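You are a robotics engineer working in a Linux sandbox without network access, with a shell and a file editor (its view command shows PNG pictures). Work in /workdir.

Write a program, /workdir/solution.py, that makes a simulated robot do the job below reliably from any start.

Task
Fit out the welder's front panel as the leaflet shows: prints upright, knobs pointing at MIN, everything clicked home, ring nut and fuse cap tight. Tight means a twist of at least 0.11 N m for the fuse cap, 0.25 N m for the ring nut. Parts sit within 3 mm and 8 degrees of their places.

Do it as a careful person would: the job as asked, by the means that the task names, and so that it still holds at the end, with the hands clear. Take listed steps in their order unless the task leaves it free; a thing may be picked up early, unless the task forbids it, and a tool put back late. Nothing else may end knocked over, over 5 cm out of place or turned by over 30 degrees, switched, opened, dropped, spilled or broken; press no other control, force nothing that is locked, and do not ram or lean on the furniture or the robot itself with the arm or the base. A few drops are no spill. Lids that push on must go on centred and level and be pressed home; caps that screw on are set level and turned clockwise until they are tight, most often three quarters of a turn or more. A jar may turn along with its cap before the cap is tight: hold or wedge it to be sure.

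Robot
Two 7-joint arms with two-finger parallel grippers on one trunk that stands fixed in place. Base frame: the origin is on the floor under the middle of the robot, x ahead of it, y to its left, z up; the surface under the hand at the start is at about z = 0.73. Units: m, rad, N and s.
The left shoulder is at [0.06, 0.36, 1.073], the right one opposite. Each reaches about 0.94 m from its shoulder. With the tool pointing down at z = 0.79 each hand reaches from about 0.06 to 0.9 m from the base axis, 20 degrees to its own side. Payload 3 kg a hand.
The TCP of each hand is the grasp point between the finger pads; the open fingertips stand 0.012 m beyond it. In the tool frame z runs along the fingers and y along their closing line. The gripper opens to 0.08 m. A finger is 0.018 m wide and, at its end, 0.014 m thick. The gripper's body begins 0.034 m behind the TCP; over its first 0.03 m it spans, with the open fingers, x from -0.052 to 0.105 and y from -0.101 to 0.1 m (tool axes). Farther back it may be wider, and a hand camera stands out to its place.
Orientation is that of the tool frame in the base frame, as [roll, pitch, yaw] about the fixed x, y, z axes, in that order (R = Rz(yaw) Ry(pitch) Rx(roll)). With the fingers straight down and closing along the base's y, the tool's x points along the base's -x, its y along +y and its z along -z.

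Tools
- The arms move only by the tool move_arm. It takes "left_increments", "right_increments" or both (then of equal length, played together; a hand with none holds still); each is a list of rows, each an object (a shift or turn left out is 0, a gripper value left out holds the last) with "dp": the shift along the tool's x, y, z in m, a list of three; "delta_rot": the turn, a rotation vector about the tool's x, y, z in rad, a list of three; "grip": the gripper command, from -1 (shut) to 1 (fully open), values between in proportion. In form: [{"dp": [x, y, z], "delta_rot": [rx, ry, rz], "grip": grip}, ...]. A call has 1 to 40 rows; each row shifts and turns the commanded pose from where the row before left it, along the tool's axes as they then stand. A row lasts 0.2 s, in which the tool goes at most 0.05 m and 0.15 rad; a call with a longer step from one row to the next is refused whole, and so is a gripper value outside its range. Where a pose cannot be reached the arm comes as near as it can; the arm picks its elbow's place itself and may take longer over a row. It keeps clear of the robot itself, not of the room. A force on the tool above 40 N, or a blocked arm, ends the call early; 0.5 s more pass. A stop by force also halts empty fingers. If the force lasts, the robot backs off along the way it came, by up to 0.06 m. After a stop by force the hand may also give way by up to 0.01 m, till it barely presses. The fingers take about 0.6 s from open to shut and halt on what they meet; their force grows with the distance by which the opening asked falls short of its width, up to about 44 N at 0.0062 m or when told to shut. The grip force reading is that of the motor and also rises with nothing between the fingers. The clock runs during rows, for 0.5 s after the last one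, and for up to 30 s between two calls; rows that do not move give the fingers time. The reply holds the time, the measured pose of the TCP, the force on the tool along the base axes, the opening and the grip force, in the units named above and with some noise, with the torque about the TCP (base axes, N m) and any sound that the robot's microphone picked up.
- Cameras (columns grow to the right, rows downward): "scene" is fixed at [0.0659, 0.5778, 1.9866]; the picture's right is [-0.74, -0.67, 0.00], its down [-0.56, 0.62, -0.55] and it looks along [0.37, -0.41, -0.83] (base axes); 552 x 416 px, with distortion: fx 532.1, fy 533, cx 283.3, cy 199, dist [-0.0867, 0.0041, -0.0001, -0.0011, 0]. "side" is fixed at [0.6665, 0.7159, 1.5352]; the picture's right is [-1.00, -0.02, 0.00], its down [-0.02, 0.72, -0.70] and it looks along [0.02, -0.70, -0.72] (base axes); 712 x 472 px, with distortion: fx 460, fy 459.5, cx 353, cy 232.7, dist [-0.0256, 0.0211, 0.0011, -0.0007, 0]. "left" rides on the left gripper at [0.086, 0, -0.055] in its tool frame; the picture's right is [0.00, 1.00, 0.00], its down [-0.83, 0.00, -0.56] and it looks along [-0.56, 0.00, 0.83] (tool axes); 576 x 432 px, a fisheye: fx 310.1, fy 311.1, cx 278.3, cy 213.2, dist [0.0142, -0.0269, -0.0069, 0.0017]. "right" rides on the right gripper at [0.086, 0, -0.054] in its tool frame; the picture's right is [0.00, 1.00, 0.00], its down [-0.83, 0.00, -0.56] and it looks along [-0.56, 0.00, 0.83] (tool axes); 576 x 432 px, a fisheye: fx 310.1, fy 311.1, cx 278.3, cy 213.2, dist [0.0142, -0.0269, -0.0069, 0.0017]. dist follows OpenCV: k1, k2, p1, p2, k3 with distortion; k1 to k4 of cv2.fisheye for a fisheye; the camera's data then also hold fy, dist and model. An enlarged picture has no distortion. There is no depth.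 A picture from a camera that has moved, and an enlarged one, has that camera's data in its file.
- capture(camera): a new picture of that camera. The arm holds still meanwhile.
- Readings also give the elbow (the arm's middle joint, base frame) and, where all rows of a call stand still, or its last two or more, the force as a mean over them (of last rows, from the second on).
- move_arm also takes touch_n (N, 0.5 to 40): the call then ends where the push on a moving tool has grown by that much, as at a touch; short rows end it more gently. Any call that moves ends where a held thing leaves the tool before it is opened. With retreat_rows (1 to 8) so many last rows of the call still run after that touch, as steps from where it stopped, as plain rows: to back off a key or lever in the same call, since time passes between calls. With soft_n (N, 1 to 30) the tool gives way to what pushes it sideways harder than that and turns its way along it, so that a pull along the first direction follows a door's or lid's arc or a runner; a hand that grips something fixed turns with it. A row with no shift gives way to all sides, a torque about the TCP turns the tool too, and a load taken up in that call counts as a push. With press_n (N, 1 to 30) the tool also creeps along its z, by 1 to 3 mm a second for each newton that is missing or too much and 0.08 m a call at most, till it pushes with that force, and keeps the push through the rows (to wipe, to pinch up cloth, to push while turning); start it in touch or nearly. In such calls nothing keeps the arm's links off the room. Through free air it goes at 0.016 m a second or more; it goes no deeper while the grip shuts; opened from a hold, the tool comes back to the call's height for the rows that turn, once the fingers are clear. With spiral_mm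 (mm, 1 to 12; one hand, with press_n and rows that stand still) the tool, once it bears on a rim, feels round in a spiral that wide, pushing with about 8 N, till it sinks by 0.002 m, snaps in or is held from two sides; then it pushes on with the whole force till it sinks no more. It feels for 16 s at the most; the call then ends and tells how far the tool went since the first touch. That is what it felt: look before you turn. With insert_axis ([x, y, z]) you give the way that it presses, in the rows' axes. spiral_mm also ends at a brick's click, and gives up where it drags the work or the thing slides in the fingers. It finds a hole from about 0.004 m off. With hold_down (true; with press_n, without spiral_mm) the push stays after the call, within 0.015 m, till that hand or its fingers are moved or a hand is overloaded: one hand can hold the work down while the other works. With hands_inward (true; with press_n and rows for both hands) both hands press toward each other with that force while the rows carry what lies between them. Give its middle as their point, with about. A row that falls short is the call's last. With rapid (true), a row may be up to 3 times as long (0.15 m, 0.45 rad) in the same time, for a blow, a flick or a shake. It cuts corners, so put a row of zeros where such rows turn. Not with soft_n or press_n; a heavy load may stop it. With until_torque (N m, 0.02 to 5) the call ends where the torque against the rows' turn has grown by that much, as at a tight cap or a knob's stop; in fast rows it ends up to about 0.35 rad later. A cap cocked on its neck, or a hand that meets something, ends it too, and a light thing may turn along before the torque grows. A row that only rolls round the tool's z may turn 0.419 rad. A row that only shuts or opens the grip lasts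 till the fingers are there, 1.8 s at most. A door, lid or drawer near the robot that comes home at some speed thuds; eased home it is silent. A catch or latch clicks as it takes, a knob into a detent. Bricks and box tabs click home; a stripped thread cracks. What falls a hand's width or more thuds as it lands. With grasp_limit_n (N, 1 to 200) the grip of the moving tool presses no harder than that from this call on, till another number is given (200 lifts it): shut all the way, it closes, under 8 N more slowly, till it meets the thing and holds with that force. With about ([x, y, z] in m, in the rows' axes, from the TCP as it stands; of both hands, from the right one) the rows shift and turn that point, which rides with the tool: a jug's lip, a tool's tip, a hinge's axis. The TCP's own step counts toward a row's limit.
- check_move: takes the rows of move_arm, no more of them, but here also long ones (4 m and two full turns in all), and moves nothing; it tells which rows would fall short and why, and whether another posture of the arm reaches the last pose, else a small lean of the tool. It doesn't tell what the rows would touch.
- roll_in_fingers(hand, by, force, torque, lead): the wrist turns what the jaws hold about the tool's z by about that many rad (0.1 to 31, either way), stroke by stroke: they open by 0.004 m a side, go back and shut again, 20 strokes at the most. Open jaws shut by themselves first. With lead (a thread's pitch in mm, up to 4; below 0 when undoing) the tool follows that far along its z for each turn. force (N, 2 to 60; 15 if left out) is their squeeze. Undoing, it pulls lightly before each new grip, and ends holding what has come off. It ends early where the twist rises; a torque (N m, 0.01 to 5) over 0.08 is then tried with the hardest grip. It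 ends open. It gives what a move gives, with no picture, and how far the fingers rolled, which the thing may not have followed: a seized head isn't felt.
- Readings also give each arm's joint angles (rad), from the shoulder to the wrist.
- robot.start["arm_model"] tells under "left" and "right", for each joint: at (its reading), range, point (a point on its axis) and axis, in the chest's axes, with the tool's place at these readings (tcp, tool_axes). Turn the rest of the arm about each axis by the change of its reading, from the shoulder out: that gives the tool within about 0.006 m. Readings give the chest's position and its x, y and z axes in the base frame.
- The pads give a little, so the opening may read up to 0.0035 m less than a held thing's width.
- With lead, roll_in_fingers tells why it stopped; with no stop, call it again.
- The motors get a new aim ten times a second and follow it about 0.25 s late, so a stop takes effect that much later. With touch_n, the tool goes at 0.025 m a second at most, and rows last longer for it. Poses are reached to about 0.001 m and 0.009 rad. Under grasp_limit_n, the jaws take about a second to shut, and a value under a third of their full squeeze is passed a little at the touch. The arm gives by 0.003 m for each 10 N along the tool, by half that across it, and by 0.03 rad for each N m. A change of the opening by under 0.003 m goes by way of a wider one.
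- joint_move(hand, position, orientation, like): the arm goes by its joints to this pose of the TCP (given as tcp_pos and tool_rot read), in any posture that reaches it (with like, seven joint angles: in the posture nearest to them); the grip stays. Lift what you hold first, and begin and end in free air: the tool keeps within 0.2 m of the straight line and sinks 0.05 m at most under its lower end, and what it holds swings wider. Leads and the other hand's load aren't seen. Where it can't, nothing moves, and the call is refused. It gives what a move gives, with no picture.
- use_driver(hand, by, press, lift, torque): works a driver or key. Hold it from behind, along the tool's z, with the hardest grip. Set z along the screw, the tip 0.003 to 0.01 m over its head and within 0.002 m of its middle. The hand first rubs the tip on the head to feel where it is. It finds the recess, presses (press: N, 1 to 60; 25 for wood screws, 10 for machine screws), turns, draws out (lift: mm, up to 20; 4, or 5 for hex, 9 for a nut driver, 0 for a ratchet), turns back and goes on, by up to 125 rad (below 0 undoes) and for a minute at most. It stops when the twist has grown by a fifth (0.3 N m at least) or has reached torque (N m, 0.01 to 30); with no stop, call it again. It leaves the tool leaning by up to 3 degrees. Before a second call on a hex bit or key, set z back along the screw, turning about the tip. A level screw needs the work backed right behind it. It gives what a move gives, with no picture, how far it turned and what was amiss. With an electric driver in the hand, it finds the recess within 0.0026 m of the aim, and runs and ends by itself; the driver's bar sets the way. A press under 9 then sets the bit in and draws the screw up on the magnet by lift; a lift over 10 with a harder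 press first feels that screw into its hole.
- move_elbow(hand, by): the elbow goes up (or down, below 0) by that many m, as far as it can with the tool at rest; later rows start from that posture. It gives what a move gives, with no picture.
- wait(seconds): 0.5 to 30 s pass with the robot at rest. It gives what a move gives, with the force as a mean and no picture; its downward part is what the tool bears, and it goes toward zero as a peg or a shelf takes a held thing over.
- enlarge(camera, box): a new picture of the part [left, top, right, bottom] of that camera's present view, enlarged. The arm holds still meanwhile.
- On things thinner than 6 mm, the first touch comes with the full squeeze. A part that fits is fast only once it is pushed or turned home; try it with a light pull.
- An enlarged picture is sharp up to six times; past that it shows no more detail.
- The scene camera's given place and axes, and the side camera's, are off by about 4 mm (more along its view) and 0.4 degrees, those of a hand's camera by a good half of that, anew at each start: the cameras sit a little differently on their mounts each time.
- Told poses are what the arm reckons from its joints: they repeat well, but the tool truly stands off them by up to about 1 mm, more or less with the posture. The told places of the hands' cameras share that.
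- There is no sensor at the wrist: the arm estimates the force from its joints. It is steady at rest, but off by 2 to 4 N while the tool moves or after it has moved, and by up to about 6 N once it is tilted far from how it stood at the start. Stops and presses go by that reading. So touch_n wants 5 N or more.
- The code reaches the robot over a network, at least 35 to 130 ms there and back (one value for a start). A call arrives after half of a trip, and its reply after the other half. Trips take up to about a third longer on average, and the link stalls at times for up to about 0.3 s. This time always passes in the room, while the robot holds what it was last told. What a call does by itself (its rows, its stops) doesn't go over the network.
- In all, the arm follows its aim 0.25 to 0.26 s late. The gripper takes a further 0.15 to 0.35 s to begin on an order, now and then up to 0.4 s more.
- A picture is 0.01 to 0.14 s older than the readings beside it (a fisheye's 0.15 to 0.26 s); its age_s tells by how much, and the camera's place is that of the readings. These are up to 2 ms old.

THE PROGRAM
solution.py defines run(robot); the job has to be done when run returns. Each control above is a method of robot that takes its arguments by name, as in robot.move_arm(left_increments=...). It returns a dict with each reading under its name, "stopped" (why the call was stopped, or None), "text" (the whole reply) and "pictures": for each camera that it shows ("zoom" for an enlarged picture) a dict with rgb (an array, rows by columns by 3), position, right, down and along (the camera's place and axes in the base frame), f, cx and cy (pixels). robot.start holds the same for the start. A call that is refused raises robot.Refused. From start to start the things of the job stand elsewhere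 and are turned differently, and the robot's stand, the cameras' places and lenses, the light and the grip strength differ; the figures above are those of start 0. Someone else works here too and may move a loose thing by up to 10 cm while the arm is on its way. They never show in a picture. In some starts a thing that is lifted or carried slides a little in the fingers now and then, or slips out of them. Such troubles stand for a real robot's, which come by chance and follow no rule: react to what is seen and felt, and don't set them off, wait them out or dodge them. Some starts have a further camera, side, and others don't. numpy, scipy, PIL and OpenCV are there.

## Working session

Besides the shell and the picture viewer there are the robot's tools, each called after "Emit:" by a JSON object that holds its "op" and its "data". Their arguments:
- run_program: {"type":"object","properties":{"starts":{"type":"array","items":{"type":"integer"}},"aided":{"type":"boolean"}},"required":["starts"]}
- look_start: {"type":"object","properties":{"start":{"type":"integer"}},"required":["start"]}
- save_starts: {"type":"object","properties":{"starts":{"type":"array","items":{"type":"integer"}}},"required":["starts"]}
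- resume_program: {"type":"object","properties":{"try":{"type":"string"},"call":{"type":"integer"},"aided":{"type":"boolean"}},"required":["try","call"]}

Start 0 reads:
clock: 0.0
left_tcp_pos: [0.4893, 0.1987, 0.9877]
left_tool_rot: [-3.141, -0.002, -3.138]
left_force: [0.0, 0.0, 0.0]
left_moment: [0.0, 0.0, 0.0]
left_opening: 0.08
left_grip_force: 0.0
left_joint angles: [0.253, -0.148, 0.106, 2.473, 0.023, 0.819, 0.347]
left_elbow: [0.091, 0.3429, 1.398]
right_tcp_pos: [0.5871, -0.2939, 1.0546]
right_tool_rot: [-3.141, 0.0, -3.14]
right_force: [0.0, 0.0, 0.0]
right_moment: [0.0, 0.0, 0.0]
right_opening: 0.08
right_grip_force: 0.1
right_joint angles: [0.094, -0.033, 0.03, 2.152, 0.002, 1.021, 0.122]
right_elbow: [0.1319, -0.351, 1.3921]
chest position: [0.0, 0.0002, 1.0731]
chest axes: [[1.0, 0.0004, 0.0], [-0.0004, 1.0, 0.0], [0.0, 0.0, 1.0]]
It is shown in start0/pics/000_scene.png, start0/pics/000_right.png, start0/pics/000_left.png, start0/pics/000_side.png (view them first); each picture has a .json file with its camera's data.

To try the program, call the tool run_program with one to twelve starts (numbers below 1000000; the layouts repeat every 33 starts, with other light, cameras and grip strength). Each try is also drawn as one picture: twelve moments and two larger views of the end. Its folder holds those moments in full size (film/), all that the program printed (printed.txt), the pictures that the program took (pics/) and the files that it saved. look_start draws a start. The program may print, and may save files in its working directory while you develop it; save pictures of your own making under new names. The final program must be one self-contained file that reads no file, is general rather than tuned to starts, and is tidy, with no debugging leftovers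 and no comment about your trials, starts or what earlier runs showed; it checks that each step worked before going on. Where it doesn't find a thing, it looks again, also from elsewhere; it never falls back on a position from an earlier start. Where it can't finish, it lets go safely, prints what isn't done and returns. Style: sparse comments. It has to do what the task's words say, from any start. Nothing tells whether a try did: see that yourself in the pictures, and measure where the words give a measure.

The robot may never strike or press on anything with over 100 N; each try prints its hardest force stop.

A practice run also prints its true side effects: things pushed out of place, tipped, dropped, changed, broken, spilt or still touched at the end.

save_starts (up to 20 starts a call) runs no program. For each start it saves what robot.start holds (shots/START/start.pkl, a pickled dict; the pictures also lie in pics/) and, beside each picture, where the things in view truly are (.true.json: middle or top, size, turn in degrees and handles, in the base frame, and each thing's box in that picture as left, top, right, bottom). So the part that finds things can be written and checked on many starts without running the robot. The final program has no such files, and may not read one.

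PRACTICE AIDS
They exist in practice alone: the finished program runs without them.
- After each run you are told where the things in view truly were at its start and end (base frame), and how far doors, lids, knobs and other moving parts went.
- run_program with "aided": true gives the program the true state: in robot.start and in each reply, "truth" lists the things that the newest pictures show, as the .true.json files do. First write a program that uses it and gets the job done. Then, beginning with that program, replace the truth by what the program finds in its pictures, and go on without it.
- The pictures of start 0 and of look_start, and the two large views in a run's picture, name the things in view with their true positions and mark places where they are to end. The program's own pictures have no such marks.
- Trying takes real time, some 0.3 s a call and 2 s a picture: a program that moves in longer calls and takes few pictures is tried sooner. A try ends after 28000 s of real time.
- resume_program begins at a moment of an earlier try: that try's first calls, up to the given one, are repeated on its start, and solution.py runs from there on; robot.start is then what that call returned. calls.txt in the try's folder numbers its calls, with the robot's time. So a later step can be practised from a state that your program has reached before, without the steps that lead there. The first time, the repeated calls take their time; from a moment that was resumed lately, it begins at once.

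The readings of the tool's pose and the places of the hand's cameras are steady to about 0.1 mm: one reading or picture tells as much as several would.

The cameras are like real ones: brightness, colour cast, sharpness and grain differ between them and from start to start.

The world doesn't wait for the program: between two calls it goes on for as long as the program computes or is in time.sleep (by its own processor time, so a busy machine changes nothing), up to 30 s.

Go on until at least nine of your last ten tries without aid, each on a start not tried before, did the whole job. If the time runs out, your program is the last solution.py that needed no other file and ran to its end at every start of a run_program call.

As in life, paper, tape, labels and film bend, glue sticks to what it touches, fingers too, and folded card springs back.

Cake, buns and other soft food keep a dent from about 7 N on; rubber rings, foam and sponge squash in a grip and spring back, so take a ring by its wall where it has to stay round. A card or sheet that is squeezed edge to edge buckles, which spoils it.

```bash
cd /workdir; ls -laR . | head -60; nproc; free -g; python3 -c "import cv2, numpy, scipy; print(cv2.__version__, numpy.__version__, scipy.__version__)"; for f in start0/pics/*.json; do echo $f; cat $f; echo; done
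```

```text
.:
total 16
drwxr-xr-x  4 agent agent 4096 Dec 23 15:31 .
drwxr-xr-x 22 root  root  4096 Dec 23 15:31 ..
drwxr-xr-x  2 agent agent 4096 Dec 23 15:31 pics
drwxr-xr-x  3 agent agent 4096 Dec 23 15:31 start0

./pics:
total 8
drwxr-xr-x 2 agent agent 4096 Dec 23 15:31 .
drwxr-xr-x 4 agent agent 4096 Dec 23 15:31 ..

./start0:
total 12
drwxr-xr-x 3 agent agent 4096 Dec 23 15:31 .
drwxr-xr-x 4 agent agent 4096 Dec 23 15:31 ..
drwxr-xr-x 2 agent agent 4096 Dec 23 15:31 pics

./start0/pics:
total 1592
drwxr-xr-x 2 agent agent   4096 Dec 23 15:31 .
drwxr-xr-x 3 agent agent   4096 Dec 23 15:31 ..
-rw-r--r-- 1 agent agent    271 Jan  1  1970 000_left.json
-rw-r--r-- 1 agent agent 365971 Jan  1  1970 000_left.png
-rw-r--r-- 1 agent agent    270 Jan  1  1970 000_right.json
-rw-r--r-- 1 agent agent 334250 Jan  1  1970 000_right.png
-rw-r--r-- 1 agent agent    279 Jan  1  1970 000_scene.json
-rw-r--r-- 1 agent agent 367429 Jan  1  1970 000_scene.png
-rw-r--r-- 1 agent agent    275 Jan  1  1970 000_side.json
-rw-r--r-- 1 agent agent 530448 Jan  1  1970 000_side.png
2
               total        used        free      shared  buff/cache   available
Mem:               3           0           3           0           0           3
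Swap:              0           0           0
4.12.0 2.3.5 1.16.1
start0/pics/000_left.json
{"position": [0.4033, 0.1974, 1.0426], "right": [-0.0052, 1.0, 0.0002], "down": [0.8282, 0.0042, 0.5604], "along": [0.5604, 0.0031, -0.8283], "f": 310.1, "cx": 278.3, "cy": 213.2, "fy": 311.1, "dist": [0.0142, -0.0269, -0.0069, 0.0017], "model": "fisheye", "age_s": 0.19}
start0/pics/000_right.json
{"position": [0.5018, -0.2937, 1.1094], "right": [-0.0027, 1.0, 0.0], "down": [0.8268, 0.0022, 0.5625], "along": [0.5624, 0.0015, -0.8268], "f": 310.1, "cx": 278.3, "cy": 213.2, "fy": 311.1, "dist": [0.0142, -0.0269, -0.0069, 0.0017], "model": "fisheye", "age_s": 0.244}
start0/pics/000_scene.json
{"position": [0.0659, 0.5778, 1.9866], "right": [-0.7419, -0.6705, 0.0], "down": [-0.5597, 0.6193, -0.5506], "along": [0.3692, -0.4085, -0.8348], "f": 532.1, "cx": 283.3, "cy": 199.0, "fy": 533.0, "dist": [-0.0867, 0.0041, -0.0001, -0.0011, 0], "model": "radial", "age_s": 0.043}
start0/pics/000_side.json
{"position": [0.6665, 0.7159, 1.5352], "right": [-0.9998, -0.0223, 0.0], "down": [-0.016, 0.7179, -0.696], "along": [0.0155, -0.6958, -0.718], "f": 460.0, "cx": 353.0, "cy": 232.7, "fy": 459.5, "dist": [-0.0256, 0.0211, 0.0011, -0.0007, 0], "model": "radial", "age_s": 0.092}
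```

View /workdir/start0/pics/000_scene.png

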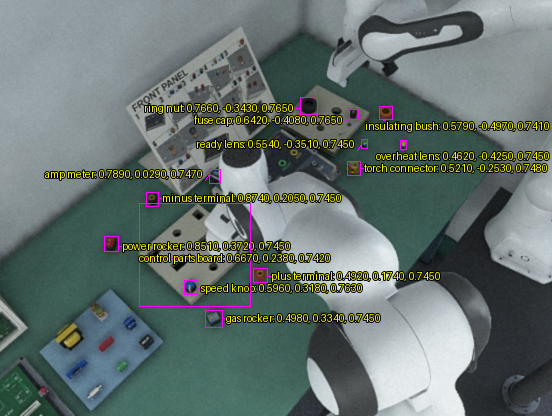

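View /workdir/start0/pics/000_right.png

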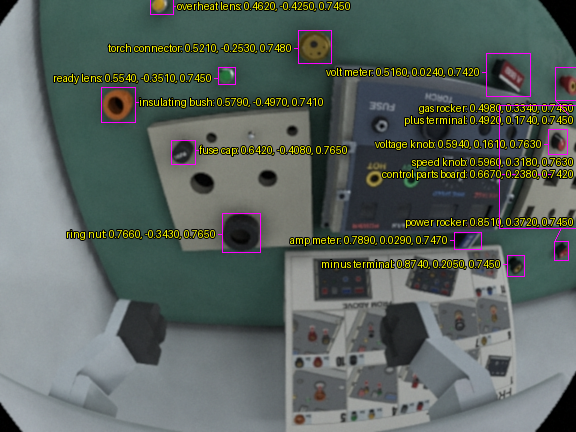

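View /workdir/start0/pics/000_left.png

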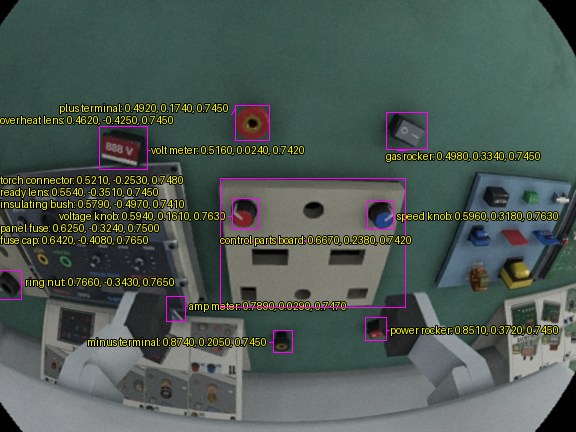

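View /workdir/start0/pics/000_side.png

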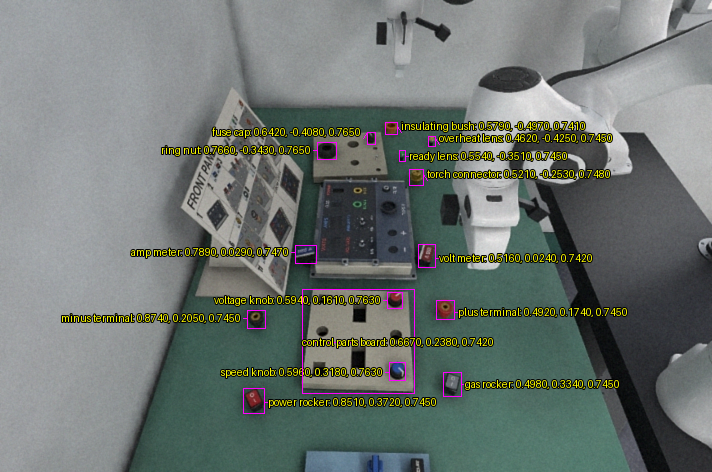

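Emit:
{"op": "save_starts", "data": {"starts": [0,1,2,3,4,5,6,7,8,9,10,11,12,13,14,15,16,17,18,19]}}

```text
shots/0: start.pkl, pics/000_scene.true.json, pics/000_right.true.json, pics/000_left.true.json, pics/000_side.true.json
shots/1: start.pkl, pics/000_scene.true.json, pics/000_right.true.json, pics/000_left.true.json, pics/000_side.true.json
shots/2: start.pkl, pics/000_scene.true.json, pics/000_right.true.json, pics/000_left.true.json, pics/000_side.true.json
shots/3: start.pkl, pics/000_scene.true.json, pics/000_right.true.json, pics/000_left.true.json, pics/000_side.true.json
shots/4: start.pkl, pics/000_scene.true.json, pics/000_right.true.json, pics/000_left.true.json, pics/000_side.true.json
shots/5: start.pkl, pics/000_scene.true.json, pics/000_right.true.json, pics/000_left.true.json, pics/000_side.true.json
shots/6: start.pkl, pics/000_scene.true.json, pics/000_right.true.json, pics/000_left.true.json, pics/000_side.true.json
shots/7: start.pkl, pics/000_scene.true.json, pics/000_right.true.json, pics/000_left.true.json, pics/000_side.true.json
shots/8: start.pkl, pics/000_scene.true.json, pics/000_right.true.json, pics/000_left.true.json, pics/000_side.true.json
shots/9: start.pkl, pics/000_scene.true.json, pics/000_right.true.json, pics/000_left.true.json, pics/000_side.true.json
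shots/10: start.pkl, pics/000_scene.true.json, pics/000_right.true.json, pics/000_left.true.json, pics/000_side.true.json
shots/11: start.pkl, pics/000_scene.true.json, pics/000_right.true.json, pics/000_left.true.json, pics/000_side.true.json
shots/12: start.pkl, pics/000_scene.true.json, pics/000_right.true.json, pics/000_left.true.json, pics/000_side.true.json
shots/13: start.pkl, pics/000_scene.true.json, pics/000_right.true.json, pics/000_left.true.json, pics/000_side.true.json
shots/14: start.pkl, pics/000_scene.true.json, pics/000_right.true.json, pics/000_left.true.json, pics/000_side.true.json
shots/15: start.pkl, pics/000_scene.true.json, pics/000_right.true.json, pics/000_left.true.json, pics/000_side.true.json
shots/16: start.pkl, pics/000_scene.true.json, pics/000_right.true.json, pics/000_left.true.json, pics/000_side.true.json
shots/17: start.pkl, pics/000_scene.true.json, pics/000_right.true.json, pics/000_left.true.json, pics/000_side.true.json
shots/18: start.pkl, pics/000_scene.true.json, pics/000_right.true.json, pics/000_left.true.json, pics/000_side.true.json
shots/19: start.pkl, pics/000_scene.true.json, pics/000_right.true.json, pics/000_left.true.json, pics/000_side.true.json
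```

```bash
cd /workdir; ls -la shots/0 shots/0/pics; cat shots/0/pics/000_side.true.json; echo; python3 -c "
import pickle
d=pickle.load(open('shots/0/start.pkl','rb'))
for k,v in d.items():
    if k=='pictures':
        for c,p in v.items(): print(c,{a:(b.shape if hasattr(b,'shape') and b.ndim>1 else b) for a,b in p.items()})
    else: print(k,v)
"
```

```text
shots/0:
total 3136
drwxr-xr-x  3 agent agent    4096 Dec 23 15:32 .
drwxr-xr-x 22 agent agent    4096 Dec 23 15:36 ..
drwxr-xr-x  2 agent agent    4096 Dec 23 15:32 pics
-rw-r--r--  1 agent agent 3195499 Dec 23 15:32 start.pkl

shots/0/pics:
total 1576
drwxr-xr-x 2 agent agent   4096 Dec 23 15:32 .
drwxr-xr-x 3 agent agent   4096 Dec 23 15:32 ..
-rw-r--r-- 1 agent agent    271 Jan  1  1970 000_left.json
-rw-r--r-- 1 agent agent 356047 Jan  1  1970 000_left.png
-rw-r--r-- 1 agent agent   2781 Jan  1  1970 000_left.true.json
-rw-r--r-- 1 agent agent    270 Jan  1  1970 000_right.json
-rw-r--r-- 1 agent agent 315855 Jan  1  1970 000_right.png
-rw-r--r-- 1 agent agent   2745 Jan  1  1970 000_right.true.json
-rw-r--r-- 1 agent agent    279 Jan  1  1970 000_scene.json
-rw-r--r-- 1 agent agent 358792 Jan  1  1970 000_scene.png
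-rw-r--r-- 1 agent agent   2697 Jan  1  1970 000_scene.true.json
-rw-r--r-- 1 agent agent    275 Jan  1  1970 000_side.json
-rw-r--r-- 1 agent agent 534120 Jan  1  1970 000_side.png
-rw-r--r-- 1 agent agent   2756 Jan  1  1970 000_side.true.json
{"time_s": 0.0, "things": [{"name": "insulating bush", "centre": [0.579, -0.497, 0.741], "size": [0.039, 0.039, 0.022], "yaw": 100.0, "tilt": 0, "foot_top_z": [0.73, 0.752], "box": [385, 122, 397, 134]}, {"name": "torch connector", "centre": [0.521, -0.253, 0.748], "size": [0.036, 0.036, 0.036], "yaw": 121.0, "tilt": 0, "foot_top_z": [0.73, 0.766], "box": [409, 169, 423, 185]}, {"name": "panel fuse", "centre": [0.625, -0.324, 0.75], "size": [0.006, 0.006, 0.032], "yaw": -85.0, "tilt": 0, "foot_top_z": [0.734, 0.766]}, {"name": "volt meter", "centre": [0.516, 0.024, 0.742], "size": [0.049, 0.03, 0.024], "yaw": 73.0, "tilt": 0, "foot_top_z": [0.73, 0.754], "box": [418, 244, 435, 267]}, {"name": "amp meter", "centre": [0.789, 0.029, 0.747], "size": [0.049, 0.03, 0.024], "yaw": -177.0, "tilt": 16, "foot_top_z": [0.729, 0.766], "box": [295, 245, 316, 263]}, {"name": "gas rocker", "centre": [0.498, 0.334, 0.745], "size": [0.025, 0.032, 0.03], "yaw": -20.0, "tilt": 0, "foot_top_z": [0.73, 0.759], "box": [443, 372, 461, 396]}, {"name": "power rocker", "centre": [0.851, 0.372, 0.745], "size": [0.025, 0.032, 0.03], "yaw": 32.0, "tilt": 0, "foot_top_z": [0.73, 0.759], "box": [243, 388, 264, 413]}, {"name": "voltage knob", "centre": [0.594, 0.161, 0.763], "size": [0.029, 0.029, 0.019], "yaw": -1.0, "tilt": 0, "foot_top_z": [0.754, 0.773], "box": [387, 292, 402, 308]}, {"name": "speed knob", "centre": [0.596, 0.318, 0.763], "size": [0.029, 0.029, 0.019], "yaw": -91.0, "tilt": 0, "foot_top_z": [0.754, 0.773], "box": [389, 362, 405, 380]}, {"name":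 "ready lens", "centre": [0.554, -0.351, 0.745], "size": [0.017, 0.017, 0.03], "yaw": -150.0, "tilt": 0, "foot_top_z": [0.73, 0.76], "box": [399, 150, 405, 161]}, {"name": "overheat lens", "centre": [0.462, -0.425, 0.745], "size": [0.017, 0.017, 0.03], "yaw": -9.0, "tilt": 0, "foot_top_z": [0.73, 0.76], "box": [428, 136, 435, 146]}, {"name": "minus terminal", "centre": [0.874, 0.205, 0.745], "size": [0.032, 0.032, 0.03], "yaw": 99.0, "tilt": 0, "foot_top_z": [0.73, 0.76], "box": [247, 310, 265, 328]}, {"name": "plus terminal", "centre": [0.492, 0.174, 0.745], "size": [0.032, 0.032, 0.03], "yaw": 43.0, "tilt": 0, "foot_top_z": [0.73, 0.76], "box": [436, 300, 454, 319]}, {"name": "ring nut", "centre": [0.766, -0.343, 0.765], "size": [0.052, 0.052, 0.022], "yaw": -85.0, "tilt": 0, "foot_top_z": [0.754, 0.776], "box": [317, 142, 336, 159]}, {"name": "fuse cap", "centre": [0.642, -0.408, 0.765], "size": [0.023, 0.023, 0.023], "yaw": -69.0, "tilt": 0, "foot_top_z": [0.754, 0.777], "box": [367, 132, 375, 144]}, {"name": "control parts board", "centre": [0.667, 0.238, 0.742], "size": [0.21, 0.2, 0.024], "yaw": -91.0, "tilt": 0, "foot_top_z": [0.73, 0.754], "box": [302, 289, 414, 393]}]}
stopped None
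text clock: 0.0
left_tcp_pos: [0.4893, 0.1987, 0.9877]
left_tool_rot: [-3.141, -0.002, -3.138]
left_force: [0.0, 0.0, 0.0]
left_moment: [0.0, 0.0, 0.0]
left_opening: 0.08
left_grip_force: 0.0
left_joint angles: [0.253, -0.148, 0.106, 2.473, 0.023, 0.819, 0.347]
left_elbow: [0.091, 0.3429, 1.398]
right_tcp_pos: [0.5871, -0.2939, 1.0546]
right_tool_rot: [-3.141, 0.0, -3.14]
right_force: [0.0, 0.0, 0.0]
right_moment: [0.0, 0.0, 0.0]
right_opening: 0.08
right_grip_force: 0.1
right_joint angles: [0.094, -0.033, 0.03, 2.152, 0.002, 1.021, 0.122]
right_elbow: [0.1319, -0.351, 1.3921]
chest position: [0.0, 0.0002, 1.0731]
chest axes: [[1.0, 0.0004, 0.0], [-0.0004, 1.0, 0.0], [0.0, 0.0, 1.0]]
clock 0.0
left_tcp_pos [0.4893, 0.1987, 0.9877]
left_tool_rot [-3.141, -0.002, -3.138]
left_force [0.0, 0.0, 0.0]
left_moment [0.0, 0.0, 0.0]
left_opening 0.08
left_grip_force 0.0
left_joint angles [0.253, -0.148, 0.106, 2.473, 0.023, 0.819, 0.347]
left_elbow [0.091, 0.3429, 1.398]
right_tcp_pos [0.5871, -0.2939, 1.0546]
right_tool_rot [-3.141, 0.0, -3.14]
right_force [0.0, 0.0, 0.0]
right_moment [0.0, 0.0, 0.0]
right_opening 0.08
right_grip_force 0.1
right_joint angles [0.094, -0.033, 0.03, 2.152, 0.002, 1.021, 0.122]
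right_elbow [0.1319, -0.351, 1.3921]
chest position [0.0, 0.0002, 1.0731]
chest axes [[1.0, 0.0004, 0.0], [-0.0004, 1.0, 0.0], [0.0, 0.0, 1.0]]
scene {'position': array([0.0659, 0.5778, 1.9866]), 'right': array([-0.7419, -0.6705,  0.    ]), 'down': array([-0.5597,  0.6193, -0.5506]), 'along': array([ 0.3692, -0.4085, -0.8348]), 'f': 532.1, 'cx': 283.3, 'cy': 199.0, 'fy': 533.0, 'dist': array([-0.0867,  0.0041, -0.0001, -0.0011,  0.    ]), 'model': 'radial', 'age_s': 0.043, 'rgb': (416, 552, 3)}
right {'position': array([ 0.5018, -0.2937,  1.1094]), 'right': array([-0.0027,  1.    ,  0.    ]), 'down': array([0.8268, 0.0022, 0.5625]), 'along': array([ 0.5624,  0.0015, -0.8268]), 'f': 310.1, 'cx': 278.3, 'cy': 213.2, 'fy': 311.1, 'dist': array([ 0.0142, -0.0269, -0.0069,  0.0017]), 'model': 'fisheye', 'age_s': 0.244, 'rgb': (432, 576, 3)}
left {'position': array([0.4033, 0.1974, 1.0426]), 'right': array([-5.2e-03,  1.0e+00,  2.0e-04]), 'down': array([0.8282, 0.0042, 0.5604]), 'along': array([ 0.5604,  0.0031, -0.8283]), 'f': 310.1, 'cx': 278.3, 'cy': 213.2, 'fy': 311.1, 'dist': array([ 0.0142, -0.0269, -0.0069,  0.0017]), 'model': 'fisheye', 'age_s': 0.19, 'rgb': (432, 576, 3)}
side {'position': array([0.6665, 0.7159, 1.5352]), 'right': array([-0.9998, -0.0223,  0.    ]), 'down': array([-0.016 ,  0.7179, -0.696 ]), 'along': array([ 0.0155, -0.6958, -0.718 ]), 'f': 460.0, 'cx': 353.0, 'cy': 232.7, 'fy': 459.5, 'dist': array([-0.0256,  0.0211,  0.0011, -0.0007,  0.    ]), 'model': 'radial', 'age_s': 0.092, 'rgb': (472, 712, 3)}
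arm_model {'left': {'at': [0.25325, -0.14853, 0.10629, 2.47278, 0.02217, 0.81873, 0.34645], 'range': [[-2.86234, 2.86234], [-1.72788, 1.72788], [-2.86234, 2.86234], [0.10472, 3.03687], [-2.86234, 2.86234], [-0.57596, 3.12414], [-3.64774, 2.07694]], 'point': [[0.06, 0.36, 0.0], [0.06, 0.36, 0.0], [0.0147, 0.3717, 0.3125], [0.0911, 0.3429, 0.3247], [0.4072, 0.228, 0.1219], [0.4072, 0.228, 0.1219], [0.4898, 0.1984, 0.0147]], 'axis': [[0.0, 0.0, -1.0], [0.2505, 0.9681, 0.0], [0.1433, -0.0371, -0.989], [0.3506, 0.9364, 0.0157], [-0.6863, 0.2455, 0.6847], [0.3365, 0.9417, -0.0004], [0.0021, -0.0003, 1.0]], 'slides': [False, False, False, False, False, False, False], 'tcp': [0.4896, 0.1984, -0.0853], 'tool_axes': [[-1.0, -0.0033, 0.0021], [-0.0033, 1.0, 0.0003], [-0.0021, 0.0003, -1.0]]}, 'right': {'at': [0.0946, -0.03246, 0.0295, 2.15199, 0.00105, 1.02137, 0.12287], 'range': [[-2.86234, 2.86234], [-1.72788, 1.72788], [-2.86234, 2.86234], [0.10472, 3.03687], [-2.86234, 2.86234], [-0.57596, 3.12414], [-3.64774, 2.07694]], 'point': [[0.06, -0.36, 0.0], [0.06, -0.36, 0.0], [0.0498, -0.361, 0.3158], [0.1316, -0.3508, 0.3185], [0.4994, -0.305, 0.1886], [0.4994, -0.305, 0.1886], [0.5868, -0.2942, 0.0816]], 'axis': [[0.0, 0.0, 1.0], [-0.0944, 0.9955, 0.0], [-0.0322, -0.0031, 0.9995], [-0.1237, 0.9923, -0.001], [0.8466, 0.1051, -0.5217], [-0.1232, 0.9924, -0.0001], [0.0006, 0.0, -1.0]], 'slides': [False, False, False, False, False, False, False], 'tcp': [0.5869, -0.2942, -0.0184], 'tool_axes': [[-1.0, -0.0007, -0.0006], [-0.0007, 1.0, 0.0], [0.0006, 0.0, -1.0]]}}
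```

Emit:
{"op": "save_starts", "data": {"starts": [20,21,22,23,24,25,26,27,28,29,30,31,32,33,34,35,36,37,38,39]}}

```text
shots/20: start.pkl, pics/000_scene.true.json, pics/000_right.true.json, pics/000_left.true.json, pics/000_side.true.json
shots/21: start.pkl, pics/000_scene.true.json, pics/000_right.true.json, pics/000_left.true.json, pics/000_side.true.json
shots/22: start.pkl, pics/000_scene.true.json, pics/000_right.true.json, pics/000_left.true.json, pics/000_side.true.json
shots/23: start.pkl, pics/000_scene.true.json, pics/000_right.true.json, pics/000_left.true.json, pics/000_side.true.json
shots/24: start.pkl, pics/000_scene.true.json, pics/000_right.true.json, pics/000_left.true.json, pics/000_side.true.json
shots/25: start.pkl, pics/000_scene.true.json, pics/000_right.true.json, pics/000_left.true.json, pics/000_side.true.json
shots/26: start.pkl, pics/000_scene.true.json, pics/000_right.true.json, pics/000_left.true.json, pics/000_side.true.json
shots/27: start.pkl, pics/000_scene.true.json, pics/000_right.true.json, pics/000_left.true.json, pics/000_side.true.json
shots/28: start.pkl, pics/000_scene.true.json, pics/000_right.true.json, pics/000_left.true.json, pics/000_side.true.json
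shots/29: start.pkl, pics/000_scene.true.json, pics/000_right.true.json, pics/000_left.true.json, pics/000_side.true.json
shots/30: start.pkl, pics/000_scene.true.json, pics/000_right.true.json, pics/000_left.true.json, pics/000_side.true.json
shots/31: start.pkl, pics/000_scene.true.json, pics/000_right.true.json, pics/000_left.true.json, pics/000_side.true.json
shots/32: start.pkl, pics/000_scene.true.json, pics/000_right.true.json, pics/000_left.true.json, pics/000_side.true.json
shots/33: start.pkl, pics/000_scene.true.json, pics/000_right.true.json, pics/000_left.true.json, pics/000_side.true.json
shots/34: start.pkl, pics/000_scene.true.json, pics/000_right.true.json, pics/000_left.true.json, pics/000_side.true.json
shots/35: start.pkl, pics/000_scene.true.json, pics/000_right.true.json, pics/000_left.true.json, pics/000_side.true.json
shots/36: start.pkl, pics/000_scene.true.json, pics/000_right.true.json, pics/000_left.true.json, pics/000_side.true.json
shots/37: start.pkl, pics/000_scene.true.json, pics/000_right.true.json, pics/000_left.true.json, pics/000_side.true.json
shots/38: start.pkl, pics/000_scene.true.json, pics/000_right.true.json, pics/000_left.true.json, pics/000_side.true.json
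shots/39: start.pkl, pics/000_scene.true.json, pics/000_right.true.json, pics/000_left.true.json, pics/000_side.true.json
```

```bash
cd /workdir; mkdir -p dev view; cat > dev/sheet.py <<'E'
import sys, cv2, numpy as np, os
def sheet(files, cols, out, w=552, h=416, labels=None):
    ims=[]
    for i,f in enumerate(files):
        im=cv2.imread(f) if isinstance(f,str) else f
        if im is None: im=np.zeros((h,w,3),np.uint8)
        s=min(w/im.shape[1],h/im.shape[0])
        im=cv2.resize(im,None,fx=s,fy=s,interpolation=cv2.INTER_AREA if s<1 else cv2.INTER_CUBIC)
        c=np.zeros((h,w,3),np.uint8); c[:im.shape[0],:im.shape[1]]=im[:h,:w]
        if labels: cv2.putText(c,str(labels[i]),(4,16),0,0.55,(0,255,255),2)
        ims.append(c)
    while len(ims)%cols: ims.append(np.zeros((h,w,3),np.uint8))
    cv2.imwrite(out,np.vstack([np.hstack(ims[i:i+cols]) for i in range(0,len(ims),cols)]))
E
python3 -c "
import sys; sys.path.insert(0,'dev')
from sheet import *
for k in range(3):
    r=range(k*12,k*12+12)
    sheet([f'shots/{i}/pics/000_scene.png' for i in r],4,f'view/scene{k}.png',labels=list(r))
"
```

```text
(no output)
```

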